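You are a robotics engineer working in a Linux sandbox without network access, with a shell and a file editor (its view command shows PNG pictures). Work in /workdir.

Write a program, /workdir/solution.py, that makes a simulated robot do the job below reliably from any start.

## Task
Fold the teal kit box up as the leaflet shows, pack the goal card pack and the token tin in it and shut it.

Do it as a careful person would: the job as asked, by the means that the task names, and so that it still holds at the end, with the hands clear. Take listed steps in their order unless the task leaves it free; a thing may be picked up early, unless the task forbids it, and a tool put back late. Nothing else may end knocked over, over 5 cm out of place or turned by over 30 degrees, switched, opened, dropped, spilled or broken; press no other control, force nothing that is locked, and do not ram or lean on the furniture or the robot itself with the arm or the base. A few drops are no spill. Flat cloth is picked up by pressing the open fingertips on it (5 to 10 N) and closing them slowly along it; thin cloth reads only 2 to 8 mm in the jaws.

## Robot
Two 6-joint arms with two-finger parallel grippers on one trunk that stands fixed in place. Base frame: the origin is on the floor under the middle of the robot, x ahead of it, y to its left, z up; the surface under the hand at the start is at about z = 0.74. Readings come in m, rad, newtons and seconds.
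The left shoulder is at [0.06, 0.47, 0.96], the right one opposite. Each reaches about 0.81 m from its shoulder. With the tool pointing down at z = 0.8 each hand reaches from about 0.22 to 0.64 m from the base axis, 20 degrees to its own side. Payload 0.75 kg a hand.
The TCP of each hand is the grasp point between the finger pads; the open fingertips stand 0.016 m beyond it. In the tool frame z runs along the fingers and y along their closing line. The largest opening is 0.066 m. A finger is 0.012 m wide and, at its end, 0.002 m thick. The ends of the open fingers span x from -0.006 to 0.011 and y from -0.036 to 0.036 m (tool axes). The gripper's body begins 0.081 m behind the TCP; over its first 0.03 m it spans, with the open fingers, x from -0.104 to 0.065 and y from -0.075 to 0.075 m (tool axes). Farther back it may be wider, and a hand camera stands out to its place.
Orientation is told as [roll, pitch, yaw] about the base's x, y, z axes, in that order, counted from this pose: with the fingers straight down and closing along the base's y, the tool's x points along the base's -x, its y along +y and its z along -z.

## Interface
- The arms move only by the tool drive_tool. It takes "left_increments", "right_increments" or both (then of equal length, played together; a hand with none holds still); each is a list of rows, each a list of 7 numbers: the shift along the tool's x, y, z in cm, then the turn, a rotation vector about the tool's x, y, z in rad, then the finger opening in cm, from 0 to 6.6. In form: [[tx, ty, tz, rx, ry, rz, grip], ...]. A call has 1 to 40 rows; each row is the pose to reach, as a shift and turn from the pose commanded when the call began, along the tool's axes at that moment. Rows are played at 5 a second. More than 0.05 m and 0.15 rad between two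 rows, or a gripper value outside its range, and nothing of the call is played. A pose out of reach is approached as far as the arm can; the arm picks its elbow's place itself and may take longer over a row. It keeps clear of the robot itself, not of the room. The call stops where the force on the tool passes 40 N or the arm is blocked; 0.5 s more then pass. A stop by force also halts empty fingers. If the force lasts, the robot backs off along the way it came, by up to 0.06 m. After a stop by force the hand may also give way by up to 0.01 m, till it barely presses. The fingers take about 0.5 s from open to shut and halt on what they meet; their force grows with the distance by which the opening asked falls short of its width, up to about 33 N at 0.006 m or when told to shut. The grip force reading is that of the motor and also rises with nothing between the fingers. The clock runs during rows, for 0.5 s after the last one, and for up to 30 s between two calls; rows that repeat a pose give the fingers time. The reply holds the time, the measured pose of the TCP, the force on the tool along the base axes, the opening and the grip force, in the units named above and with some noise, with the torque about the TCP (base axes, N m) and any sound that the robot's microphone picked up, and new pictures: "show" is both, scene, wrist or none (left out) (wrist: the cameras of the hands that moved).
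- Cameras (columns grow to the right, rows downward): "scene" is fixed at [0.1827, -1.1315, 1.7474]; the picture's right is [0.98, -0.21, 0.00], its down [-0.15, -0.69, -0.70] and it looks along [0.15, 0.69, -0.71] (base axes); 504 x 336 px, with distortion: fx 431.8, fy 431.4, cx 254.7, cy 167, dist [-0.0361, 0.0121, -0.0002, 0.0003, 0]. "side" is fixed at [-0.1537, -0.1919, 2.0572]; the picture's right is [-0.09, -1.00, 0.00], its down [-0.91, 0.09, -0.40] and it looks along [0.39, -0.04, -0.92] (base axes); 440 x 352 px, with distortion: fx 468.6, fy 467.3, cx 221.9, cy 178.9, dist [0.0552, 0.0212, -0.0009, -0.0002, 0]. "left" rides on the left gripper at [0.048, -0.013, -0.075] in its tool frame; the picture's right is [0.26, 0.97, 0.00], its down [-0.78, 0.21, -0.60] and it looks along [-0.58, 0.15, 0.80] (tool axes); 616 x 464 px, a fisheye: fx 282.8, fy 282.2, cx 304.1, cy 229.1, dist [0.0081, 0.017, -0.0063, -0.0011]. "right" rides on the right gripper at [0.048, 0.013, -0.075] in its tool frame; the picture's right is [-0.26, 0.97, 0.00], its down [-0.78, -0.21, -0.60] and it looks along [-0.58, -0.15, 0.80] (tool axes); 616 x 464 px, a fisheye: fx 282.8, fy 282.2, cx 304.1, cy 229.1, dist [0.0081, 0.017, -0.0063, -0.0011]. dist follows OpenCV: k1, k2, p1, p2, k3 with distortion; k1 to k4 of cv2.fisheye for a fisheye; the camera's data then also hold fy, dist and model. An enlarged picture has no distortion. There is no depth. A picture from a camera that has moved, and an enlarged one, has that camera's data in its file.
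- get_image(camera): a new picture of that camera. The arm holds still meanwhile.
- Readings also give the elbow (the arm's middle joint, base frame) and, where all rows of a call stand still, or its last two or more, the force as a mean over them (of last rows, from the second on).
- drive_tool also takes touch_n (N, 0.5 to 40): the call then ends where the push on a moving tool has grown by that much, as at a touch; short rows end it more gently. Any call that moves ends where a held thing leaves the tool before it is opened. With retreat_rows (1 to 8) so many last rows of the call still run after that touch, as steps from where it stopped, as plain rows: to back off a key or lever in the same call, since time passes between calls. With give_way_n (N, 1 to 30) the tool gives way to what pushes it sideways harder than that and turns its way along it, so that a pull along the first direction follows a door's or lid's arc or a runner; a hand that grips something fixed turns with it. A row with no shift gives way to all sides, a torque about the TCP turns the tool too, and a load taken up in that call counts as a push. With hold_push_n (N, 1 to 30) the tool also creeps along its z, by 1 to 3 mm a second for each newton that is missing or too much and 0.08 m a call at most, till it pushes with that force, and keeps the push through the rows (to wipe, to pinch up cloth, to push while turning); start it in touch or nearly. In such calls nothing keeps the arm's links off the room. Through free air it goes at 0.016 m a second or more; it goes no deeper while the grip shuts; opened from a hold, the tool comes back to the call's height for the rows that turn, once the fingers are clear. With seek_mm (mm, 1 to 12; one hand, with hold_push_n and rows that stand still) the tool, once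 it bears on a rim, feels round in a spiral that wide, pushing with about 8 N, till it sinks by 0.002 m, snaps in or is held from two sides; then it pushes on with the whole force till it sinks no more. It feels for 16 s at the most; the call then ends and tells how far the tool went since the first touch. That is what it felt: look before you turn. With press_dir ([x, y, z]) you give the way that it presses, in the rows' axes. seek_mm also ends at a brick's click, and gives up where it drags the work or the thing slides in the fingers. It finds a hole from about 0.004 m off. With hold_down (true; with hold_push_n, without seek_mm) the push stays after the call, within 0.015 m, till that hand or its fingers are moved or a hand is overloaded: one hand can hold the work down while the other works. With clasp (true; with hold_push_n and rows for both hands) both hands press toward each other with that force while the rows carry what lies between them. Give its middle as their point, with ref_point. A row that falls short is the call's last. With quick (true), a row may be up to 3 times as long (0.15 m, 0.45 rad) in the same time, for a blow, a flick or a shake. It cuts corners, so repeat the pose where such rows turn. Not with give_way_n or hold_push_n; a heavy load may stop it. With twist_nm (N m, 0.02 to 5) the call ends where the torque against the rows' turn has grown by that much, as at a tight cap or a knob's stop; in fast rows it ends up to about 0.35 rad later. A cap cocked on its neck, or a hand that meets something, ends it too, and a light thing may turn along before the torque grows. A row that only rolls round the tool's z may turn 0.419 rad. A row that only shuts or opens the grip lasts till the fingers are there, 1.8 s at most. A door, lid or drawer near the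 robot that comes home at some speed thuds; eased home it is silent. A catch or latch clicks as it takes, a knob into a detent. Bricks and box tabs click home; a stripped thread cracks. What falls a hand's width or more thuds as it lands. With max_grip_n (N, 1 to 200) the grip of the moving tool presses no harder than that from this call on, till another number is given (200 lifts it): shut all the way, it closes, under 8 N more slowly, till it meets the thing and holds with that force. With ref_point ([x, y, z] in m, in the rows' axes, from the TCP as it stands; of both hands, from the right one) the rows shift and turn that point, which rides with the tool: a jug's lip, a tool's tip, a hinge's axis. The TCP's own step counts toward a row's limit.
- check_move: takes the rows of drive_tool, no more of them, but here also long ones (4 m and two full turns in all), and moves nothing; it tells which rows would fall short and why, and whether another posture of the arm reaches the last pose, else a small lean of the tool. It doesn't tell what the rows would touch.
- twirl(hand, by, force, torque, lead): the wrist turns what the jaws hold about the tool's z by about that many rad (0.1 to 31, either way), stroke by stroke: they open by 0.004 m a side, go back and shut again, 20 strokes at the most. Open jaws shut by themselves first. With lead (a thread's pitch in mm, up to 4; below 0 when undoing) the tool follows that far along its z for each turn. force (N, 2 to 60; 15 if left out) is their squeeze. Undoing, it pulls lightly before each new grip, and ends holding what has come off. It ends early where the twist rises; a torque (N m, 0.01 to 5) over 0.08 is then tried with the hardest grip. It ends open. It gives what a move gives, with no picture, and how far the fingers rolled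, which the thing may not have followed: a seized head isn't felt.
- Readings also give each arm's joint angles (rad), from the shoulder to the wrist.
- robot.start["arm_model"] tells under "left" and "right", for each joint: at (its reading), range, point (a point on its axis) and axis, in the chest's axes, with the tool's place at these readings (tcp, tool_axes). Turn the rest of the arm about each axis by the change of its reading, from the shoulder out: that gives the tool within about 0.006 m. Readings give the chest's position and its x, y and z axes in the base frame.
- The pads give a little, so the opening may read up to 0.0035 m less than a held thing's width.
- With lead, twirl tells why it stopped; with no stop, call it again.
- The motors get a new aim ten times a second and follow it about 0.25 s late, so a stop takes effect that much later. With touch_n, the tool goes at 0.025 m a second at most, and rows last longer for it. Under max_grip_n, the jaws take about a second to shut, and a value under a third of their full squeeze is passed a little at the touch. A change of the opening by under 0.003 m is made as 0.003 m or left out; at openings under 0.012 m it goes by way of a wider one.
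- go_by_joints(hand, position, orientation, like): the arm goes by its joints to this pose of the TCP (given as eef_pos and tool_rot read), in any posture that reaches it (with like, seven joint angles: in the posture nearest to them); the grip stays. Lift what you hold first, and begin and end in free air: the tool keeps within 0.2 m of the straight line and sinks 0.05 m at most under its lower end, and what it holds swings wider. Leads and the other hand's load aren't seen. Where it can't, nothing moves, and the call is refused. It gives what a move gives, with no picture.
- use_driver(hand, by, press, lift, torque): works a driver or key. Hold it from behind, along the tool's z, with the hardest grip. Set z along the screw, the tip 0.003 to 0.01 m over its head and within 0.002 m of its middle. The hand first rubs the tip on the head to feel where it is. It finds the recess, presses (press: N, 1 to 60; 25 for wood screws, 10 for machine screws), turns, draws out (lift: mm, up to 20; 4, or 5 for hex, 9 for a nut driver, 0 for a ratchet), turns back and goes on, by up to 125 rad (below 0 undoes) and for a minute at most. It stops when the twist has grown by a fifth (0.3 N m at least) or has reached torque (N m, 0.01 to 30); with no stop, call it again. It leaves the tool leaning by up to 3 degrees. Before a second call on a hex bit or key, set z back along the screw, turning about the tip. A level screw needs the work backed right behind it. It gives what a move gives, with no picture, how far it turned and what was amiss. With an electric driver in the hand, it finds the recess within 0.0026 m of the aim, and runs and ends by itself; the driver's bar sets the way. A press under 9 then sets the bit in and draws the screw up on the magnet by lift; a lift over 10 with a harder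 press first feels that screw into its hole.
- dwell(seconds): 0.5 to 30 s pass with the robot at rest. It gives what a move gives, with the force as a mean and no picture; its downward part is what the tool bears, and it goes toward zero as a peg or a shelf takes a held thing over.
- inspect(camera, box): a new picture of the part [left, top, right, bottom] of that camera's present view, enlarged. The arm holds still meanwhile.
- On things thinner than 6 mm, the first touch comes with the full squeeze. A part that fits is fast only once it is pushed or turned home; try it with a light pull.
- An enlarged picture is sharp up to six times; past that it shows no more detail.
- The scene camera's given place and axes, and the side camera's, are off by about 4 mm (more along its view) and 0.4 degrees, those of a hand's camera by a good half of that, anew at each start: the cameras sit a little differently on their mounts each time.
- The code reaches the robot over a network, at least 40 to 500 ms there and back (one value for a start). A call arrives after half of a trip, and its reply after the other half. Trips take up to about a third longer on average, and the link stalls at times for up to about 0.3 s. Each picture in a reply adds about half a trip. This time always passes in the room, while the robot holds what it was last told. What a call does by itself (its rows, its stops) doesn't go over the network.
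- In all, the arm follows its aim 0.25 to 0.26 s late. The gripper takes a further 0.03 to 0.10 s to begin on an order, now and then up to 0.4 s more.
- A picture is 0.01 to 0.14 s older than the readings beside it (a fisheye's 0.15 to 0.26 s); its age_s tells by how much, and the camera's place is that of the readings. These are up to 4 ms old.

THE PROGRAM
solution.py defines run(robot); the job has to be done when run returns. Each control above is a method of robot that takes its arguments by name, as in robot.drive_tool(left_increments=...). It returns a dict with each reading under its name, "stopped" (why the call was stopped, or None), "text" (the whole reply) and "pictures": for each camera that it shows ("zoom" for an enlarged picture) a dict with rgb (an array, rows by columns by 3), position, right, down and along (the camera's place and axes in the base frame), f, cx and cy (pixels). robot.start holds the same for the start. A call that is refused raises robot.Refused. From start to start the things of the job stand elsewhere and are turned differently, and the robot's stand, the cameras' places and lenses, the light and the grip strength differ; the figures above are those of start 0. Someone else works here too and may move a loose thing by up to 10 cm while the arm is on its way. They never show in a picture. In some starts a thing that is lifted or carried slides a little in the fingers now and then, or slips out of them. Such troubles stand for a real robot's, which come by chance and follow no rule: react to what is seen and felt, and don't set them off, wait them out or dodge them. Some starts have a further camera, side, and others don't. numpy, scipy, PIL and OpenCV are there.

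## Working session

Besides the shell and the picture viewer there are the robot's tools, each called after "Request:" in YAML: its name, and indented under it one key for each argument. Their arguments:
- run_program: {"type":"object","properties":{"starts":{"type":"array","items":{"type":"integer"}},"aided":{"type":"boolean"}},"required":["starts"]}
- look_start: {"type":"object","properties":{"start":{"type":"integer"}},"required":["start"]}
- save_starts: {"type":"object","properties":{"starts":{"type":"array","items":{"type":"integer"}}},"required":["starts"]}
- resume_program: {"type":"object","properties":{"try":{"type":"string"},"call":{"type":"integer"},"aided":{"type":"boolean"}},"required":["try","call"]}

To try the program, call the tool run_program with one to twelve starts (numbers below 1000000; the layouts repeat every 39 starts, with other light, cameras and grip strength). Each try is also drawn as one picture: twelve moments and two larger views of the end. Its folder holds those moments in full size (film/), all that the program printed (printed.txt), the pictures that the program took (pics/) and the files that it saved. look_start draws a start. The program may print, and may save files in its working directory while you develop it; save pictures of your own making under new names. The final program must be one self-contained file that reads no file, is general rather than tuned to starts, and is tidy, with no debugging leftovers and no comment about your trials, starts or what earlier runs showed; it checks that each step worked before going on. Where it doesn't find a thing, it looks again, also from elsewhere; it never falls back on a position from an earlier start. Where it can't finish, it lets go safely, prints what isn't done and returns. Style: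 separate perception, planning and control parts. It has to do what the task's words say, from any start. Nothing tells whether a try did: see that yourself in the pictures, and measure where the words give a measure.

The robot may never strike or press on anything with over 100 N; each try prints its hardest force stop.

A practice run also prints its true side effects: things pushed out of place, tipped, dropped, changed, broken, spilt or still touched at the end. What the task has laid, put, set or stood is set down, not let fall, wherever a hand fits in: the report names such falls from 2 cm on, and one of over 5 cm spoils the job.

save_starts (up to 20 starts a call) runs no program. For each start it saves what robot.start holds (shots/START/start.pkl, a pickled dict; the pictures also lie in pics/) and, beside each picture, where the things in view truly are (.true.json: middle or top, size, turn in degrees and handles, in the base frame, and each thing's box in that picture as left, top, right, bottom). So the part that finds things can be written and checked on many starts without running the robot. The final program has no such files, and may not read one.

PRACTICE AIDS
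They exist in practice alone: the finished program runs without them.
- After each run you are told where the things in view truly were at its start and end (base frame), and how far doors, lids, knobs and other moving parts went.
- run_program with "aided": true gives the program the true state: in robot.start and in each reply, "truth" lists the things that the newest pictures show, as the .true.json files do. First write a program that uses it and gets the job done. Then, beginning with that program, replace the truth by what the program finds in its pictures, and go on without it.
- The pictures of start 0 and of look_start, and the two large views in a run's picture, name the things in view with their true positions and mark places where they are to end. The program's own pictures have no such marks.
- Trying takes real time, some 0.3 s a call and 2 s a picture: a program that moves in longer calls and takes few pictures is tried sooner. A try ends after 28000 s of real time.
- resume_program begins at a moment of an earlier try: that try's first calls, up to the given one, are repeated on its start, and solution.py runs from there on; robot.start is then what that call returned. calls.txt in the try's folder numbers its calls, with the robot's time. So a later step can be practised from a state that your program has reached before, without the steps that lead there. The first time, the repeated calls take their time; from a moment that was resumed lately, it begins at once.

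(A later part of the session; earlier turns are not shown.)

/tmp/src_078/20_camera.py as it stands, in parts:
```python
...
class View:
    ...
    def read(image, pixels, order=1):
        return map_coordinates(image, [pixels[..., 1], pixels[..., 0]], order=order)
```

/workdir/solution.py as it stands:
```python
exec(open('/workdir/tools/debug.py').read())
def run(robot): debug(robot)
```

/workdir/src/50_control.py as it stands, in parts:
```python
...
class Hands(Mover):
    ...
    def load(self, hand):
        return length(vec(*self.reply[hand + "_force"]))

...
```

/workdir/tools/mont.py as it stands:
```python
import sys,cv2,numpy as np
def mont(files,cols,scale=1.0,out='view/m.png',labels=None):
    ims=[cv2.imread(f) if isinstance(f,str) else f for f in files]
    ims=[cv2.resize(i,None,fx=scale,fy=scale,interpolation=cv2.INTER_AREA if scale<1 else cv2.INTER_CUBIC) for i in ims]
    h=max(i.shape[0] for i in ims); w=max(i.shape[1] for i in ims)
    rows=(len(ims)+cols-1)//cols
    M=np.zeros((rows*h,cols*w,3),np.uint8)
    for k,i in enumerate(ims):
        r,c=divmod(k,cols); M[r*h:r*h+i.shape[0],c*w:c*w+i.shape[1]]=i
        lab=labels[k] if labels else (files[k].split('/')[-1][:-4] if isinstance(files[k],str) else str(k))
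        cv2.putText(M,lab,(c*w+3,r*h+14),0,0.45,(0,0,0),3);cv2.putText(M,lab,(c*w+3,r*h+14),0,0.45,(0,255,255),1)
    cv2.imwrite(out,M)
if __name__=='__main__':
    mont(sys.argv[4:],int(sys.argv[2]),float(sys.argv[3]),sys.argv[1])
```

```bash
cd /workdir && cat > tools/build.py <<'E'
import glob,ast,re,sys
parts=[open(f).read().strip('\n') for f in sorted(glob.glob('/workdir/src/[0-8]*.py'))]
src='\n\n\n'.join(parts)+'\n'
out=sys.argv[1] if len(sys.argv)>1 else '/workdir/solution.py'
open(out,'w').write(src)
tree=ast.parse(src)
defs=set()
for n in ast.walk(tree):
    if isinstance(n,(ast.FunctionDef,ast.ClassDef)): defs.add(n.name)
for n in tree.body:
    if isinstance(n,ast.Assign):
        for t in n.targets:
            for x in ast.walk(t):
                if isinstance(x,ast.Name): defs.add(x.id)
    if isinstance(n,(ast.Import,ast.ImportFrom)):
        for a in n.names: defs.add(a.asname or a.name)
words=re.findall(r'\w+',src)
from collections import Counter
c=Counter(words)
print('lines',src.count('\n'),'unused',[d for d in defs if c[d]<2 and not d.startswith('__') and d!='run'])
print('long',[(i+1,len(l)) for i,l in enumerate(src.split('\n')) if len(l)>120])
names=Counter(n.name for n in tree.body if isinstance(n,(ast.FunctionDef,ast.ClassDef)))
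print('twice',[n for n,k in names.items() if k>1])
E
python3 tools/build.py /tmp/sol.py; cat src/34_planner.py
```

```text
lines 2314 unused []
long [(327, 125), (651, 122), (796, 121), (875, 123), (1112, 129), (1115, 126), (1117, 126), (1172, 121), (1183, 123), (1256, 126), (1362, 124), (1363, 122), (1398, 122), (1407, 129), (1422, 127), (1446, 124), (1544, 126), (1575, 125), (1770, 134), (1946, 124), (2012, 124), (2230, 122), (2263, 122)]
twice []
# ======================================================================================
# Planning: where on the table each step can be done
# ======================================================================================

PLACES = np.array(list(product(np.arange(250, 461, 14), np.arange(-200, 181, 14), np.arange(-42, 43, 6))), float)
SPOTS = np.array(list(product(np.arange(260, 641, 20), np.arange(-440, 321, 20), np.arange(0, 360, 30))), float)
ENOUGH, HOPELESS = 4.0, -12.0     # room to spare
BERTHS = {PACK.name: 27.0, TIN.name: -38.0}
LEAD = vec(5, 5, 0.8)       # mm by which a command leads the hand for each newton that it exerts


class Rehearsal(Mover):
    """Records the poses of a step without a robot."""

    def __init__(self, work):
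        super().__init__()
        self.work, self.poses = work, {hand: [] for hand in HANDS}

    def play(self, paths, **_):
        for hand, path in paths.items():
            self.poses[hand] += path
            self.pose[hand] = path[-1]

    def approach(self, **ways):
        self.play({hand: [self.goal(self.pose[hand], way)] for hand, way in ways.items()})

    def tip(self, hand):
        return self.aim(hand)

    def width(self, hand):
        return self.pose[hand].grip

    def load(self, hand):
        return length(self.pose[hand].force)

    def missing(self, _):
        return np.zeros(3)


def thinned(rows, cell):
    """The indices of one row for each occupied cell."""
    return np.unique(np.round(rows / cell), axis=0, return_index=True)[1]


def hand_points(pose):
    ribs = [np.linspace(finger[:4], finger[4:], 5).reshape(-1, 3) for finger in fingers(pose.grip)]
    bar = np.linspace(GRIPPER_BODY[0:8:2], GRIPPER_BODY[1:8:2], 5).reshape(-1, 3)
    return np.vstack([*ribs, bar, GRIPPER_BODY[8:]]) @ pose.axes.T + pose.tcp


def reach_margin(hand, tcp, axes):
    """How far poses are from the arm's limits, at 3 mm for a degree."""
    joints = inverse(hand, tcp, axes) / DEG
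    low, high = vec(-170, -100, 22, -168, 13, -168), vec(170, 67, 160, 168, 122, 168)
    return 3 * np.minimum(joints - low, high - joints).min(-1)


def carried(points, places):
    """Points that ride with the work, for each of its places (x, y, yaw)."""
    moved = points @ about(2, -places[:, 2]) + np.c_[places[:, :2], np.zeros(len(places))][:, None]
    return moved.astype(np.float32)


class Walls:
    """The box as an obstacle: its panels from some height up, and the space under them."""

    def __init__(self, box, lowest=8):
        points = np.vstack([box.points(), box.outline()])
        points = points[points[:, 2] > TABLE + lowest]
        points = np.vstack([points - depth * UP for depth in range(0, 170, 8)])
        self.tree = cKDTree(points[points[:, 2] > TABLE])

    def distance(self, points):
        return np.minimum(self.tree.query(points, distance_upper_bound=50)[0], 50)


class Demand:
    """What moves ask of the work's place: reach for the arms, free room, and table under some of its points."""

    def __init__(self, step, work, supports=((0, 0),), solid=True):
        rehearsal = Rehearsal(work.moved((0, 0, 0)))
        step(rehearsal)
        self.poses, cloud, commanded = {}, [rehearsal.work.outline()] if solid else [], []
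        for hand, poses in rehearsal.poses.items():
            if poses:
                tcp, axes = np.array([pose.tcp for pose in poses]), np.array([pose.axes for pose in poses])
                keep = thinned(np.c_[tcp, 200 * axes[..., 2], 100 * axes[..., 0]], 30)
                self.poses[hand] = tcp[keep], axes[keep]
                cloud += [hand_points(pose) for pose in poses]
                commanded += [hand_points(pose) + LEAD * pose.force for pose in poses]
        self.cloud, commanded = (points[thinned(points, 16 if solid else 1)] for points in map(np.vstack, (cloud, commanded)))
        self.commanded = commanded[commanded[:, 2] < TABLE + 130]
        self.low = self.cloud[self.cloud[:, 2] < TABLE + 45]
        if solid:
            low = np.vstack([rehearsal.work.footprint(), self.low])
            self.low = low[thinned(low, 16)]
        self.supports = np.array([(*point, TABLE) for point in supports], float)

    @classmethod
    def of_hold(cls, hold, work, force=FREE):
        def step(hands):
            hands.approach(**{hold.hand: hover(hold)})
            hands.approach(**{hold.hand: hold.way._replace(force=force)})
        return cls(step, work, solid=False)

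    def margins(self, places, room, obstacles=()):
        """The least room to spare at each place."""
        turns = about(2, places[:, 2])[:, None]
        margins = np.min([reach_margin(hand, carried(tcp, places), turns @ axes).min(1)
                          for hand, (tcp, axes) in self.poses.items()], 0)
        margins = np.minimum(margins, room.support(carried(self.supports, places)).min(1))
        for clearance, points in ((body_clearance, self.commanded), (room.clearance, self.cloud)):
            good = margins > HOPELESS
            margins[good] = np.minimum(margins[good], clearance(carried(points, places[good])).min(1))
        return self.among(margins, places, obstacles)

    def among(self, margins, places, obstacles):
        margins = margins.copy()
        for obstacle in obstacles:
            good = margins > HOPELESS
            points, weight = (self.cloud, 3) if isinstance(obstacle, Walls) else (self.low, 1)
            margins[good] = np.minimum(margins[good], weight * (obstacle.distance(carried(points, places[good])).min(1) - 6))
        return margins


def alike(thing, place):
    """All places at which the thing lies just the same."""
    return np.array([place + (0, 0, turn) for turn in range(0, 360, 30 if thing.round else 180)])


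def toward(first, last):
    """The last place, with its yaw counted the short way from the first."""
    return vec(*last[:2], first[2] + wrap(last[2] - first[2]))


def risk(margin):
    """What little room to spare takes off a plan's score."""
    return 2 * np.maximum(6 - margin, 0)


class Shift(namedtuple("Shift", "score thing hold place base")):
    """A planned shift: the thing (turned as the hold needs it), and the place and height where it ends."""

    def matters(self):
        change = self.place - self.thing.place
        return length(change[:2]) > 15 or (abs(change[2]) > 15 and not self.thing.round)


class Planner:
    """Chooses places for the box, and ways to get it and the other things where they are needed."""

    def __init__(self, room):
        self.room, self.demands, self.maps, self.failures = room, {}, {}, Counter()
        box = Box()
        for stage in STAGES:
            self.demands[stage.name] = Demand(stage.act, box, stage.supports)
            self.maps[stage.name] = self.demands[stage.name].margins(PLACES, room)
            box = stage.expected(box)

    def learn(self, holds, before, after, place):
        """Note holds that have failed to get something near to its place, so that others are tried."""
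        if length(after.place[:2] - place[:2]) > max(20, length(before.place[:2] - place[:2]) / 2):
            self.failures.update(hold.kind(before) for hold in holds)

    def distrust(self, hold, work):
        return 9 * self.failures[hold.kind(work)]

    def margins(self, stage, things):
        return self.demands[stage.name].among(self.maps[stage.name], PLACES, things)

    def margin(self, stage, place, things):
        return self.demands[stage.name].margins(place[None], self.room, things)[0]

    def suits(self, stage, place, things):
        """Whether the box can stay where it is."""
        margin = self.margin(stage, place, things)
        return margin >= min(ENOUGH, self.margins(stage, things).max() - 8) and margin > HOPELESS

    def station(self, stages, box, things):
        """A place that suits the first stage and as many as possible of those after it, with a free way to it."""
        score = self.margins(stages[0], things)
        wanted = min(14, score.max() - 3)
        for stage in stages[1:]:
            both = np.minimum(score, self.margins(stage, things))
            if both.max() < wanted:
                break
            score = both
        score = np.minimum(score, 26) - 0.02 * length(PLACES[:, :2] - box.place[:2]) - 0.08 * np.abs(PLACES[:, 2])
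        outline = box.moved((0, 0, 0)).outline()[::3]
        outline = np.vstack([outline, outline * (1, 1, 0) + TABLE * UP])

        def way_there(i):
            swept = carried(outline, between_places(box.place, PLACES[i], 20)[1:])
            return min(self.room.clearance(swept).min(), *[thing.distance(swept).min() - 6 for thing in things], 0)

        place = PLACES[max(np.argsort(-score)[:80], key=lambda i: score[i] + way_there(i))]
        around = place + np.array(list(product((0, -4, 4, -8, 8), (0, -4, 4, -8, 8), (0, -3, 3))))
        return around[np.minimum(self.demands[stages[0].name].margins(around, self.room, things), 10).argmax()]

    def in_the_way(self, stages, box, things):
        """The thing that lies on the box or leaves too little room for one of the stages, if any."""
        for thing in things:
            if thing.distance(box.footprint()).min() < 0:
                return thing
        for stage in stages:
            free = self.maps[stage.name].max()
            if things and self.margins(stage, things).max() < min(free - 6, 3):
                return min(things, key=lambda thing: self.margins(stage, [thing]).max())
        return None

    def box_move(self, options, box, place, things):
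        """The best of some sets of holds for sliding the box to a place, and how far they should take it."""
        holds = {id(hold): hold for holds in options for hold in holds}
        walls = Walls(box.moved((0, 0, 0)), 52 if options[0][0].grips else 8)

        def margin(hold, end):
            demand = Demand.of_hold(hold, box, dragging(box, hold, end))
            gap = walls.distance(demand.cloud).min()
            from_walls = 2 * (gap - 12) if hold.grips else 5 * (gap - 2)
            least = demand.margins(between_places(box.place, end, 30), self.room, things).min()
            return min(least, from_walls, 15) - 0.05 * tilt(hold) - self.distrust(hold, box)

        moves = []
        for end, detour in ((place, 0), (box.place + 0.55 * (place - box.place), 12)):
            margins = {key: margin(hold, end) for key, hold in holds.items()}
            for option in options:
                scores = [margins[id(hold)] for hold in option]
                moves.append((0.8 * min(scores) + 0.2 * max(scores) - detour, option, end))
            if max(move[0] for move in moves) > -8:
                break
        return max(moves, key=lambda move: move[0])[1:]

    def parking(self, stages, box, thing):
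        """For each spot, how well a thing there keeps out of the way of the stages."""
        clouds = [box.footprint()]
        for i, stage in enumerate(stages):
            if not self.suits(stage, box.place, []):
                box = box.moved(self.station(stages[i:], box, []))
            clouds.append(carried(self.demands[stage.name].low, box.place[None])[0])
        tree = cKDTree(np.vstack(clouds)[:, :2])
        rims = carried(thing.rim(count=12), SPOTS)[..., :2]
        return np.minimum(tree.query(rims)[0].min(1), tree.query(SPOTS[:, :2])[0] - min(thing.half)) / 2 - 4

    def shift(self, thing, values, box, others):
        """The best way to get a thing to a spot, given the value of each spot."""
        obstacles = [Walls(box), *others]
        flat = thing.moved((0, 0, 0), 0)
        values = np.minimum(np.minimum(values, 14), self.lying(flat, SPOTS, box, others))
        spots, values = SPOTS[values > 2 * HOPELESS], values[values > 2 * HOPELESS]
        options = []
        for hold in grips_on(thing) + holds_on_top(thing) * int(thing.base == 0):
            demand, starts = Demand.of_hold(hold, thing), alike(thing, thing.place)
            at_starts = demand.margins(starts, self.room, obstacles)
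            if at_starts.max() > HOPELESS:
                at_spots = demand.margins(spots, self.room, obstacles)
                for start, at_start in zip(starts, at_starts):
                    turns = np.abs(wrap(spots[:, 2] - start[2]))
                    gains = values - 0.012 * length(spots[:, :2] - start[:2]) - 0.03 * turns - 0.04 * tilt(hold) \
                        - 6 * (not hold.grips) - 99 * (turns > (130 if hold.grips else 65)) - self.distrust(hold, thing)
                    scores = gains - risk(np.minimum(at_spots, at_start))
                    options += [(scores[i], gains[i], hold, demand, start, toward(start, spots[i]))
                                for i in np.argsort(-scores)[:8] if min(at_spots[i], at_start) > HOPELESS]
        best = None
        for score, gain, hold, demand, start, place in sorted(options, key=lambda option: -option[0])[:400]:
            if best and best.score >= score:
                break
            margin = self.on_the_way(thing.moved(start), hold, demand, place, box, others)
            score = min(score, gain - risk(margin))
            if margin > HOPELESS and (not best or score > best.score):
                best = Shift(score, thing.moved(start), hold, place, 0.0)
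        return best

    def on_the_way(self, thing, hold, demand, place, box, others):
        """The least room that a thing and the hand have to spare while it is shifted."""
        flat = thing.moved((0, 0, 0), 0)
        if hold.grips:
            path, obstacles = self.route(thing.place, place, box, others)[::2, :3], [Walls(box, 50)]
            room = self.room.clearance(carried(flat.outline(), path)).min(1)
        else:
            path, obstacles = between_places(thing.place, place, 25), [Walls(box), *others]
            room = self.lying(flat, path, box, others)
        return min(demand.margins(path, self.room, obstacles).min(), 3 * (room.min() - min(room[0], 0)) + 10)

    def lying(self, thing, places, box, others):
        """The room that a thing would have round it on the table."""
        rims = carried(thing.moved((0, 0, 0)).outline()[48::3], places)
        return np.min([self.room.clearance(rims), self.room.support(rims) - 10,
                       *[obstacle.distance(rims) - 14 for obstacle in (Walls(box, 0), *others)]], 0).min(1)

    @staticmethod
    def berth(thing, box, others):
        """A thing's place in the box, which is its usual one unless something lies there, and the gap round it."""
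        reach, usual = vec(69, 52) - thing.half, vec(BERTHS[thing.name], 0)
        spots = np.array([usual, *product(*(np.linspace(-r, r, 15) for r in reach))])
        places = np.c_[box.to_base(np.c_[spots, np.zeros(len(spots))])[:, :2], np.full(len(spots), box.place[2])]
        rims = carried(thing.moved((0, 0, 0), 0).outline(), places)
        gaps = np.min([np.full(len(spots), 8.0), *[other.distance(rims).min(1) for other in others]], 0)
        best = (gaps - 0.02 * length(spots - usual)).argmax()
        return places[best], gaps[best]

    def packings(self, thing, target, box, others):
        """Holds that can set a thing down at its target in the box: margin, hold and place."""
        obstacles, inside = [Walls(box), *others], thing.moved(target, CARD)
        places = alike(thing, target)
        for hold, inside_hold in zip(grips_on(thing), grips_on(inside)):
            demand = Demand.of_hold(inside_hold, inside)
            margins = demand.margins(places, self.room, obstacles)
            yield from ((margin, hold, place) for margin, place in zip(margins, places) if margin > -6)

    def packing(self, thing, target, box, others):
        """The best way to pack a thing from where it lies."""
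        best, starts = None, alike(thing, thing.place)
        for margin, hold, place in self.packings(thing, target, box, others):
            demand = Demand.of_hold(hold, thing)
            for start, at_start in zip(starts, demand.margins(starts, self.room, [Walls(box), *others])):
                end = toward(start, place)
                score = min(margin + 6, at_start, 20) - 0.02 * abs(end[2] - start[2]) - 0.04 * tilt(hold) - self.distrust(hold, thing)
                if score > (best.score if best else HOPELESS):
                    score = min(score, self.on_the_way(thing.moved(start), hold, demand, end, box, others))
                if score > (best.score if best else HOPELESS):
                    best = Shift(score, thing.moved(start), hold, end, CARD)
        return best

    def staging(self, thing, target, box, others):
        """For each spot, how well a thing could be packed from there."""
        values, flat, at_spots = np.full(len(SPOTS), -99.0), thing.moved((0, 0, 0), 0), {}
        for margin, hold, place in list(self.packings(flat, target, box, others)):
            if id(hold) not in at_spots:
                at_spots[id(hold)] = Demand.of_hold(hold, flat).margins(SPOTS, self.room, [Walls(box), *others])
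            turns = np.abs(wrap(SPOTS[:, 2] - place[2]))
            values = np.maximum(values, np.minimum(at_spots[id(hold)] - 8, margin + 6) - 99 * (turns > 95))
        values = values.reshape(-1, 12)
        return np.max([np.roll(values, k, 1) for k in range(0, 12, 1 if thing.round else 6)], 0).ravel()

    def route(self, start, end, box, others):
        """Rows of (x, y, yaw, height) that keep a carried thing low, and clear of the leaflet, the lid and all else."""
        corners, yaw = [start, end], (start[2] + end[2]) / 2
        bend = vec(self.room.leaflet_foot - 95, self.room.leaflet_edge + 90, yaw)
        u, v, _ = box.to_own((*start[:2], TABLE))
        if min(start[1], end[1]) < bend[1] - 60 and max(start[0], end[0]) > bend[0] + 30:
            corners.insert(1, bend)
        elif v > 30 and u > FLOOR_U and length(end[:2] - box.place[:2]) < FLOOR_U:
            corners[1:1] = [vec(*box.to_base((PASSING, at, 0))[:2], start[2]) for at in (max(v - 30, 20), 20)]
        places = np.vstack([between_places(a, b, 14) for a, b in zip(corners, corners[1:])])
        points = np.vstack([box.points(), box.outline(), *[other.outline() for other in others]])
        points = points[points[:, 2] < TABLE + 50]
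        near = length(places[:, None, :2] - points[:, :2]) < 78
        return np.c_[places, 11 + np.where(near, points[:, 2] - TABLE, 0).max(1)]


def tilt(hold):
    return np.arccos(-hold.way.axes[2, 2]) / DEG
```

```bash
cd /workdir && python3 tools/brief.py 083_start9 3000 | sed -E 's/[NF][bf]e=-?[0-9]+\/-[0-9]+ ?//g; s/hover [0-9]+>[0-9]+ d[0-9]+ //g'; grep -n "roll_front\|lock_front\|strain\|press" runs/083_start9/trace.txt | tail -50 | cut -c1-200
```

```text
083_start9: room 590 326 374 -156 #0 [tlg-7 265 -57] [glg-14 203 -118] > [glg-12 223 1] lid28 #1 > Fs60 +20 !(left hand): 40 N! d(-16 14 -6) Fs66 +20 Fs84 #2 > Ns78 #3 > Fs74 Fbe88 #4 [tlg-14 207 176] > Fs84 Ns68 Nbe87 #5 > Fs74 Ffe84 #6 > Ns78 Nfe81 #7 > Fs84 iw54 #8 > > > m-2 d(22 -61 1)E[-6, -10, 0]z9t6 fw4/50 wt=3/-4 iw91/25 Fs87/68 Ffe94/83 Ns89/62 Nfe95/81 Nbe71/86 [tlg-20 !the token tin may have moved! d(12 18 1)z9t6 fw4/50 iw89/25 Fs76/68 Ffe83 Ns88/62 Nfe85/81 Nbe71/86 EXC Trouble("the token tin isn't found") [('work', 242), ('g', 59), ('fold', 200), ('prepare', 190), ('make_room', 173), ('shift_thing', 83), ('shift_thing', 160), ('find_things', 105)] t940
274:283 817.1 roll_front l(0 140 110)e(1 0 -1)f(0 0 0)w0 F(0 -1 3)g25 r(50 -175 90)e(0 1 0)f(0 0 0)w65 F(3 5 -5)g0
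278:287 831.0 roll_front l(-6 34 2)e(0 -2 0)f(0 0 -21)w0 F(-3 -3 23)g25
283:292 837.0 strain r(50 -64 52)e(2 4 6)f(0 5 0)w53 F(1 -5 9)g10 l(-6 34 2)e(1 1 -2)f(0 -3 -21)w0 F(-1 2 23)g25
284:293 838.6 strain r(50 -60 47)e(4 3 10)f(-1 2 -1)w52 F(-4 -21 17)g22 l(-6 34 2)e(1 2 -2)f(0 -2 -21)w0 F(0 2 24)g25
285:294 840.2 strain r(50 -58 43)e(5 -2 7)f(0 2 -4)w47 F(-1 -14 7)g16 l(-6 34 2)e(1 4 -2)f(0 -1 -21)w0 F(-2 1 25)g25
286:295 841.9 roll_front l(-6 34 2)e(2 5 -2)f(0 0 -21)w0 F(-4 1 25)g25 r(50 -58 39)e(7 1 3)f(0 0 -5)w42 F(-1 -5 8)g29
287:296 843.9 roll_front l(-6 34 2)e(2 5 -2)f(0 0 -21)w0 F(0 0 26)g25 r(50 -58 35)e(7 1 3)f(0 -1 -8)w40 F(-1 -2 9)g29
288:297 845.1 roll_front l(-6 34 2)e(2 5 -2)f(0 1 -21)w0 F(-2 -1 24)g25 r(50 -59 31)e(6 2 4)f(0 -1 -10)w40 F(-1 -3 10)g32
289:298 846.4 roll_front l(-6 34 2)e(2 5 -2)f(0 1 -21)w0 F(0 -2 25)g25 r(50 -60 27)e(6 2 5)f(0 -2 -11)w41 F(-2 -4 14)g33
290:299 848.2 roll_front r(50 -60 27)e(6 2 5)f(0 -2 -11)w41 F(-1 -3 14)g32
291:300 849.7 roll_front r(50 -51 20)e(6 -12 -16)f(0 -1 -10)w48 F(-4 -15 2)g1
292:301 851.8 roll_front r(50 -51 20)e(6 -9 -16)f(0 -1 -10)w6 F(5 14 4)g33
293:302 854.4 roll_front l(-26 64 67)e(0 -1 0)f(0 0 0)w0 F(7 -2 -4)g25 r(50 -68 5)e(2 0 -1)f(0 0 0)w5 F(-4 -15 2)g32
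294:303 856.2 lock_front l(-62 55 80)e(1 -1 0)f(0 0 0)w0 F(5 -4 -4)g26
295:304 860.3 press l(-62 -68 47)e(-5 15 -15)f(0 0 -18)w0 F(1 1 5)g25
296:305 861.1 lock_front l(-62 -68 47)e(-6 15 -16)f(0 0 -18)w0 F(2 2 5)g25
297:306 863.3 lock_front r(50 -68 5)e(4 1 -2)f(0 0 0)w11 F(3 12 5)g3
298:307 864.9 lock_front r(50 -68 5)e(4 2 -1)f(0 0 0)w6 F(3 8 5)g18
299:308 865.8 lock_front l(-62 -68 47)e(-15 12 -22)f(0 0 -25)w0 F(0 0 2)g26
300:309 868.3 lock_front r(50 -68 5)e(3 0 -1)f(0 0 0)w12 F(-2 -15 2)g2
301:310 874.6 lock_front r(50 -68 5)e(3 1 -1)f(0 0 0)w7 F(3 9 4)g14
302:311 875.4 lock_front l(-62 -68 47)e(-17 13 -23)f(0 0 -28)w0 F(1 0 2)g25
303:312 877.5 lock_front r(50 -68 5)e(3 1 -1)f(0 0 0)w10 F(-1 -2 4)g3
304:313 879.1 lock_front r(50 -68 5)e(3 1 -1)f(0 0 0)w6 F(4 11 7)g27
305:314 882.0 lock_front r(50 -68 85)e(-1 0 -2)f(0 0 0)w29 F(1 2 -5)g0
306:315 883.4 lock_front r(50 -68 85)e(1 1 6)f(0 0 0)w5 F(-3 -9 -4)g33
307:316 886.3 press r(50 -68 46)e(1 -7 -17)f(0 0 -18)w5 F(4 13 11)g33
308:317 887.9 lock_front l(-62 -68 47)e(-18 14 -25)f(0 0 -27)w0 F(0 1 2)g26 r(50 -68 46)e(1 -7 -17)f(0 0 -27)w5 F(3 10 18)g32
309:318 890.2 lock_front r(50 -68 86)e(-3 -2 -9)f(0 0 0)w5 F(0 2 -8)g33
310:319 891.7 lock_front l(-62 -68 47)e(-1 0 -5)f(0 0 0)w0 F(3 -4 -2)g25 r(65 -113 115)e(-10 4 -5)f(0 0 0)w5 F(3 17 -3)g33
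311:320 894.5 lock_front l(-70 70 130)e(3 -2 2)f(0 0 0)w0 F(5 -4 -4)g25
```

```bash
cd /workdir && for s in 2 3 6 7 13 14 16 17 19; do echo == $s; grep -n "roll_front\|strain" runs/083_start$s/trace.txt | awk '/roll_front/{a[NR]=$0} {l[NR]=$0} END{for(i in a) if(i+0>m) m=i+0; for(i=1;i<=m;i++) print l[i]}' | tail -n +3 | sed -E 's/ ?l\([^)]*\)e\([^)]*\)f\([^)]*\)w[0-9]+ F\([^)]*\)g[0-9]+//; s/^[0-9]+:[0-9]+ [0-9.]+ [a-z_]+//; s/f\([^)]*\)//; s/F\([^)]*\)//; s/r\(50 /(/' | tr '\n' ' '; echo; done; ls runs/083_start9 runs/083_start9/film; sed -n 270,284p runs/083_start9/trace.txt | cut -c1-160
```

```text
== 2
 (-64 52)e(-6 8 3)w52 g0  (-60 47)e(-3 3 0)w48 g1  (-58 43)e(-1 -1 0)w44 g0  (-58 39)e(0 -2 -3)w35 g0  (-58 35)e(0 -3 -5)w31 g1  (-59 31)e(0 -4 -6)w29 g1  (-60 27)e(0 -2 -3)w24 g2  (-60 27)e(0 -5 -4)w10 g33  (-68 23)e(1 0 -1)w7 g33 
== 3
 (-64 52)e(-7 5 4)w52 g0  (-60 47)e(-6 1 0)w48 g0  (-58 43)e(-1 -1 0)w44 g0  (-58 39)e(2 0 0)w36 g1  (-58 35)e(2 1 3)w32 g2  (-59 31)e(2 2 1)w30 g4  (-60 27)e(2 -1 -2)w26 g4  (-60 27)e(1 0 -2)w15 g20  (-64 20)e(0 0 -4)w23 g4  (-64 20)e(-2 -1 -4)w11 g19  (-66 20)e(-2 -2 -5)w19 g3  (-66 20)e(-3 -1 -5)w10 g19  (-68 15)e(-1 1 0)w8 g19 
== 6
 (-64 52)e(-3 9 4)w52 g1  (-60 47)e(-1 2 2)w48 g0  (-58 43)e(0 -2 -2)w44 g0  (-58 39)e(0 -2 2)w34 g1  (-58 35)e(0 3 4)w32 g3  (-59 31)e(0 0 0)w28 g2  (-60 27)e(0 2 3)w24 g2  (-60 27)e(0 0 2)w16 g32  (-63 20)e(-2 2 -2)w24 g2  (-63 20)e(-3 -1 -6)w9 g32  (-68 14)e(1 -1 0)w8 g32 
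== 7
 (-64 52)e(-5 9 3)w52 g1  (-60 47)e(-2 3 1)w48 g1  (-58 43)e(-1 -1 -1)w44 g0  (-58 39)e(0 0 0)w35 g0  (-58 35)e(0 -2 -3)w31 g2  (-59 31)e(1 1 1)w28 g2  (-60 27)e(1 1 0)w23 g3  (-60 27)e(1 -3 -3)w11 g32  (-66 20)e(-5 0 -8)w18 g2  (-66 20)e(-6 -1 -10)w9 g33  (-68 10)e(-2 4 -1)w8 g33 
== 13
 (-64 52)e(-8 7 3)w52 g1  (-60 47)e(-3 2 1)w48 g0  (-58 43)e(0 -1 0)w44 g0  (-58 39)e(2 -2 -3)w36 g1  (-58 35)e(2 -2 -2)w31 g2  (-59 31)e(2 -1 0)w28 g1  (-60 27)e(2 1 4)w24 g2  (-60 27)e(2 -1 3)w17 g25  (-63 20)e(1 1 0)w25 g3  (-63 20)e(0 -3 -5)w10 g25  (-68 15)e(1 0 0)w8 g25 
== 14
 (-64 52)e(-7 5 3)w52 g0  (-60 47)e(-4 1 0)w48 g1  (-58 43)e(1 0 0)w44 g0  (-58 39)e(2 -1 -2)w35 g0  (-58 35)e(2 -2 -3)w31 g2  (-59 31)e(2 -3 -3)w29 g2  (-60 27)e(2 -1 1)w24 g2  (-60 27)e(2 -3 0)w12 g32  (-65 20)e(2 1 1)w19 g3  (-65 20)e(1 -1 1)w9 g33  (-68 21)e(0 1 0)w7 g32 
== 16
 (-64 52)e(-7 5 3)w52 g0  (-60 47)e(-4 3 1)w48 g0  (-58 43)e(-2 1 1)w44 g0  (-58 39)e(0 0 -3)w35 g0  (-58 35)e(0 -2 -4)w31 g1  (-59 31)e(1 -1 0)w28 g2  (-60 27)e(1 1 2)w25 g3  (-60 27)e(0 -1 -1)w13 g23  (-65 20)e(0 1 2)w21 g3  (-65 20)e(-1 0 1)w10 g24  (-69 21)e(0 1 0)w8 g23 
== 17
 (-64 52)e(-4 8 5)w52 g0  (-60 47)e(-1 2 1)w48 g1  (-58 43)e(0 0 -2)w44 g0  (-58 39)e(0 -2 -2)w35 g0  (-58 35)e(0 -2 -3)w31 g1  (-59 31)e(1 -1 0)w28 g1  (-60 27)e(1 2 3)w24 g3  (-60 27)e(1 -1 2)w17 g32  (-63 20)e(-1 1 -2)w24 g2  (-63 20)e(-1 -3 -5)w9 g32  (-68 15)e(2 0 0)w8 g32 
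== 19
 (-64 52)e(-7 5 3)w52 g0  (-60 47)e(-4 2 3)w48 g0  (-58 43)e(0 -1 1)w44 g0  (-58 39)e(1 -1 -2)w36 g0  (-58 35)e(1 -1 -3)w31 g3  (-59 31)e(1 -3 -6)w28 g3  (-60 27)e(0 -1 -3)w25 g3  (-60 27)e(-1 -4 -5)w10 g33  (-68 22)e(-2 1 -1)w7 g33 
runs/083_start9:
calls.txt
film
film.png
hov.pkl
looks.pkl
marks.pkl
out.txt
pics
printed.txt
solution.py
trace.txt

runs/083_start9/film:
00_0s.png
01_31s.png
02_89s.png
03_120s.png
04_159s.png
05_233s.png
06_294s.png
07_412s.png
08_519s.png
09_646s.png
10_890s.png
11_941s.png
279 800.2 tow l(-84 0 18)e(-1 0 -2)f(0 0 0)w2 F(1 0 3)g20
280 804.2 tow l(-84 0 93)e(0 -2 0)f(0 0 0)w55 F(0 -1 -5)g0
281 808.9 attempt l(328 254 215)e(1 -1 0)f(0 0 0)w65 F(-5 4 -2)g0 r(328 -17 215)e(1 0 -1)f(0 0 0)w65 F(-8 -12 -3)g0
282 810.9 attempt l(395 254 215)e(2 0 2)f(0 0 0)w65 F(-4 3 1)g0 r(395 -17 215)e(1 2 -1)f(0 0 0)w65 F(-8 -12 -4)g0
283 817.1 roll_front l(0 140 110)e(1 0 -1)f(0 0 0)w0 F(0 -1 3)g25 r(50 -175 90)e(0 1 0)f(0 0 0)w65 F(3 5 -5)g0
284 821.1 reach_under l(0 154 7)e(-1 -1 -2)f(0 0 -2)w0 F(1 -1 4)g25
285 824.0 reach_under r(50 -98 18)e(-2 2 0)f(0 0 0)w65 F(-2 -6 2)g0
286 826.6 reach_under l(0 140 75)e(1 0 -1)f(0 0 0)w0 F(0 0 -5)g26
287 831.0 roll_front l(-6 34 2)e(0 -2 0)f(0 0 -21)w0 F(-3 -3 23)g25
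288 832.1 swing r(50 -92 19)e(2 0 -2)f(0 3 3)w66 F(-2 -10 0)g0 l(-6 34 2)e(0 -1 -1)f(0 -1 -21)w0 F(1 -1 20)g25
289 833.3 swing r(50 -87 24)e(3 -1 -3)f(-1 3 3)w66 F(1 -5 -10)g0 l(-6 34 2)e(0 0 -2)f(0 -1 -21)w0 F(-2 0 20)g25
290 834.4 swing r(50 -81 27)e(2 0 0)f(-1 3 4)w66 F(1 -5 -10)g0 l(-6 34 2)e(1 0 -2)f(0 -1 -21)w0 F(-3 0 22)g25
291 835.4 swing r(50 -77 28)e(2 1 2)f(-1 3 3)w66 F(-1 -11 1)g0 l(-6 34 2)e(1 0 -2)f(1 -2 -21)w0 F(-5 1 23)g26
292 837.0 strain r(50 -64 52)e(2 4 6)f(0 5 0)w53 F(1 -5 9)g10 l(-6 34 2)e(1 1 -2)f(0 -3 -21)w0 F(-1 2 23)g25
293 838.6 strain r(50 -60 47)e(4 3 10)f(-1 2 -1)w52 F(-4 -21 17)g22 l(-6 34 2)e(1 2 -2)f(0 -2 -21)w0 F(0 2 24)g25
```

```bash
cd /workdir && grep -n "^  act\|^8\|^7\|see" runs/083_start9/out.txt | tail -22 | cut -c1-220; cat tools/marks.py; python3 tools/marks.py 083_start9 | tail -8; ls runs/083_start9/pics | tail -30 | tr '\n' ' '
```

```text
36:  465 see (296 9 -6) moved (0 0 0) true(299 10 -6 z1 t0) Fs=75/74 Ffe=6/-7 Fbe=89/88 Nbe=8/-7 s95
39:  500 see (296 9 -6) moved (0 0 0) true(299 10 -6 z1 t0) Ffe=5/-7 Nbe=7/-7 s94
42:  527 see (344 177 -36) moved (0 -1 0) true(347 178 -36 z1 t0) Fs=83/84 Ffe=3/-7 Nbe=5/-7 s88
43:  act m10 more 0
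44:  563 see (343 177 -36) moved (0 0 0) true(347 178 -36 z1 t0) Ffe=4/-7 Ns=69/68 Nbe=88/87 s91
48:  587 see (349 151 -30) moved (1 1 0) true(352 151 -30 z1 t0) Ffe=6/-7 s93
49:  act m18 more 0
50:  624 see (349 151 -30) moved (0 0 0) true(351 152 -30 z1 t0) Fs=75/74 Ffe=85/84 s92
53:  648 see (391 65 12) moved (1 -1 0) true(394 66 12 z1 t0) Ns=79/78 s92
54:  act m9 more 0
55:  684 see (391 65 12) moved (0 0 0) true(394 66 12 z1 t0) Nfe=82/81 s90
56:7 crease the inner wall
58:  707 see (306 37 -6) moved (0 -1 0) true(309 38 -6 z1 t0) Fs=85/84 s91
59:  act m14 more 0
60:  741 see (305 44 -4) moved (-2 6 2) true(308 44 -4 z1 t0) iw=55/54 s89
61:8 lock the front wall
63:  765 see (363 104 -18) moved (1 -4 0) true(366 104 -17 z1 t0) s91
65:  788 see (361 104 -18) moved (-1 1 0) true(364 104 -18 z1 t0) s91
67:  811 see (360 105 -18) moved (-1 1 0) true(363 105 -18 z1 t0) s91
68:  act m-2 more 0
69:  902 see (382 44 -17) moved (22 -61 1) true(388 54 -17 z9 t6) fw=4/50 wt=3/-4 iw=91/25 Fs=87/68 Ffe=94/83 Ns=89/62 Nfe=95/81 Nbe=71/86 s89
72:  924 see (395 62 -16) moved (12 18 1) true(388 54 -17 z9 t6) fw=4/50 iw=89/25 Fs=76/68 Ffe=85/83 Ns=88/62 Nfe=85/81 Nbe=71/86 s93
import sys,pickle,re,glob
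d=sorted(glob.glob('/workdir/runs/*'))[-1] if len(sys.argv)<2 else '/workdir/runs/'+sys.argv[1]
L=[(int(m.group(1)),float(m.group(2))) for m in(re.match(r'\s*(\d+)\D.*?([\d.]+) s',l) for l in open(d+'/calls.txt')) if m]
print(d.split('/')[-1],'; '.join('%s: %d'%(n,min(L[::-1],key=lambda c:abs(c[1]-t))[0]) for t,(n,_) in pickle.load(open(d+'/marks.pkl','rb')).items()))
083_start9 0 shift: 11; 0 shift: 20; 0 shift: 38; 0 act: 47; 1 raise the far side: 54; 1 act: 63; 1 act: 84; 1 act: 100; 2 raise the near side: 117; 2 act: 123; 3 turn in the far back ear: 142; 3 act: 148; 4 shift: 167; 4 act: 182; 5 turn in the far front ear: 201; 5 act: 207; 6 turn in the near front ear: 225; 6 act: 231; 7 crease the inner wall: 249; 7 act: 255; 8 lock the front wall: 264; 8 act: 282; 8 shift: 322
378_right.json 378_right.png 379_left.json 379_left.png 379_right.json 379_right.png 380_left.json 380_left.png 380_right.json 380_right.png 381_left.json 381_left.png 381_right.json 381_right.png 382_left.json 382_left.png 382_right.json 382_right.png 383_left.json 383_left.png 383_right.json 383_right.png 384_left.json 384_left.png 384_right.json 384_right.png 386_left.json 386_left.png 386_right.json 386_right.png 
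```

```bash
cd /workdir && ls runs/083_start9/pics | grep png | awk -F_ '$1>=270 && $1<=330' | tr '\n' ' '; cat tools/lib.py | head -60
```

```text
271_left.png 271_right.png 273_left.png 273_right.png 274_left.png 274_right.png 290_left.png 290_right.png 292_left.png 292_right.png 293_left.png 293_right.png 297_left.png 297_right.png 298_left.png 298_right.png 299_left.png 299_right.png 307_left.png 307_right.png 308_left.png 308_right.png 309_left.png 309_right.png 314_left.png 314_right.png 315_left.png 315_right.png 316_left.png 316_right.png 320_left.png 320_right.png 321_left.png 321_right.png 322_left.png 322_right.png 327_left.png 327_right.png 328_left.png 328_right.png 329_left.png 329_right.png import glob,sys,pickle,json,os,time
for _f in sorted(glob.glob('/workdir/src/[0-8]*.py')): exec(compile(open(_f).read(),_f,'exec'))
np.set_printoptions(precision=1,suppress=True,linewidth=190)
sys.path.insert(0,'/workdir/tools')
from mont import mont
def start(n): return pickle.load(open('/workdir/shots/%d/start.pkl'%n,'rb'))
def truth0(n):
    T={}
    for f in glob.glob('/workdir/shots/%d/pics/*.true.json'%n):
        for t in json.load(open(f))['things']: T[t['name']]=t
    return T
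def overlay(view,box,reach=2,base=None):
    im=np.clip(view.rgb[...,::-1],0,255).astype(np.uint8).copy() if base is None else base
    im[view.known<.5]=im[view.known<.5]//2+np.array([40,0,40],np.uint8)
    _,_,px,n=visible_edges(view,box); o,f=find_edges(view,px,n,reach)
    for p,a,b in zip(px,o,f): cv2.circle(im,tuple(np.round(p*8).astype(int).tolist()),8,(0,255,0) if b and abs(a)<1 else (0,255,255) if b else (0,0,255),-1,cv2.LINE_AA,3)
    return im
LAY=[(640,225),(650,245),(645,225),(670,280),(600,280),(590,285),(705,210),(700,180),(595,290),(595,345),(600,280),(690,220),(730,270),(650,210),(645,340),(650,275),(595,335),(700,220),(700,140),(645,335)]
def room0(n): f,e=LAY[n]; return Room(f,e,f-215,e-480)
def place_of(t): return vec(*np.array(t['centre'][:2])*1000,t['yaw'])
def things0(n): T=truth0(n); return [t.moved(place_of(T[t.name])) for t in(PACK,TIN)]
def looks(run):
    L,C=pickle.load(open((glob.glob('/workdir/runs/%s/looks.pkl'%run) or glob.glob('/workdir/runs/%s*/looks.pkl'%run))[0],'rb')); cal={}
    for h in C: cal[h]=Calibration.__new__(Calibration); vars(cal[h]).update(C[h])
    for l in L: l['views']=lambda l=l:[View(p,cal[h]) for h,p in l['pics']]; l['truebox']=Box(l['guess']).folded({h:a for h,a in l['true'].items() if a is not None}).moved(place_of(l['T']['teal kit box']))
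    return L
def crop(view,box,im,pad=12,size=420):
    px=view.project(box.outline()); lo=np.clip(px.min(0)-pad,0,None).astype(int); hi=(px.max(0)+pad).astype(int); c=im[lo[1]:hi[1],lo[0]:hi[0]]; k=size/max(c.shape[:2]); c=cv2.resize(c,None,fx=k,fy=k,interpolation=cv2.INTER_CUBIC)
    o=np.zeros((size,size,3),np.uint8); o[:c.shape[0],:c.shape[1]]=c[:size,:size]; return o
```

```bash
cd /workdir && cat tools/mont.py; sed -n 279,286p runs/083_start9/calls.txt | cut -c1-120; for n in 320 321 322 327 328 329; do python3 -c "
import json;d=json.load(open('runs/083_start9/pics/${n}_right.json'));print($n,{k:d[k] for k in d if k in('t','time','position','age_s')})"; done;  ls runs/083_start9/pics | grep png | awk -F_ '$1>=330' | tr '\n' ' '
```

```text
import sys,cv2,numpy as np
def mont(files,cols,scale=1.0,out='view/m.png',labels=None):
    ims=[cv2.imread(f) if isinstance(f,str) else f for f in files]
    ims=[cv2.resize(i,None,fx=scale,fy=scale,interpolation=cv2.INTER_AREA if scale<1 else cv2.INTER_CUBIC) for i in ims]
    h=max(i.shape[0] for i in ims); w=max(i.shape[1] for i in ims)
    rows=(len(ims)+cols-1)//cols
    M=np.zeros((rows*h,cols*w,3),np.uint8)
    for k,i in enumerate(ims):
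        r,c=divmod(k,cols); M[r*h:r*h+i.shape[0],c*w:c*w+i.shape[1]]=i
        lab=labels[k] if labels else (files[k].split('/')[-1][:-4] if isinstance(files[k],str) else str(k))
        cv2.putText(M,lab,(c*w+3,r*h+14),0,0.45,(0,0,0),3);cv2.putText(M,lab,(c*w+3,r*h+14),0,0.45,(0,255,255),1)
    cv2.imwrite(out,M)
if __name__=='__main__':
    mont(sys.argv[4:],int(sys.argv[2]),float(sys.argv[3]),sys.argv[1])
279 800.2 s drive_tool
280 804.2 s drive_tool
281 808.9 s drive_tool
282 810.9 s drive_tool
283 817.1 s drive_tool
284 821.1 s drive_tool
285 824.0 s drive_tool
286 826.6 s drive_tool
320 {'position': [0.3021, -0.0073, 1.0496], 'age_s': 0.25}
321 {'position': [0.3415, -0.0071, 1.0359], 'age_s': 0.248}
322 {'position': [0.2688, -0.3084, 1.0458], 'age_s': 0.246}
327 {'position': [0.3015, -0.005, 1.0497], 'age_s': 0.224}
328 {'position': [0.3406, -0.0045, 1.0353], 'age_s': 0.22}
329 {'position': [0.2988, -0.116, 0.9168], 'age_s': 0.22}
369_left.png 369_right.png 370_left.png 370_right.png 371_left.png 371_right.png 378_left.png 378_right.png 379_left.png 379_right.png 380_left.png 380_right.png 381_left.png 381_right.png 382_left.png 382_right.png 383_left.png 383_right.png 384_left.png 384_right.png 386_left.png 386_right.png 
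```

```bash
cd /workdir && P=runs/083_start9/pics; python3 tools/mont.py view/m.png 3 0.9 $P/327_left.png $P/327_right.png $P/329_right.png $P/329_left.png $P/369_right.png $P/370_left.png
```

```text
(no output)
```

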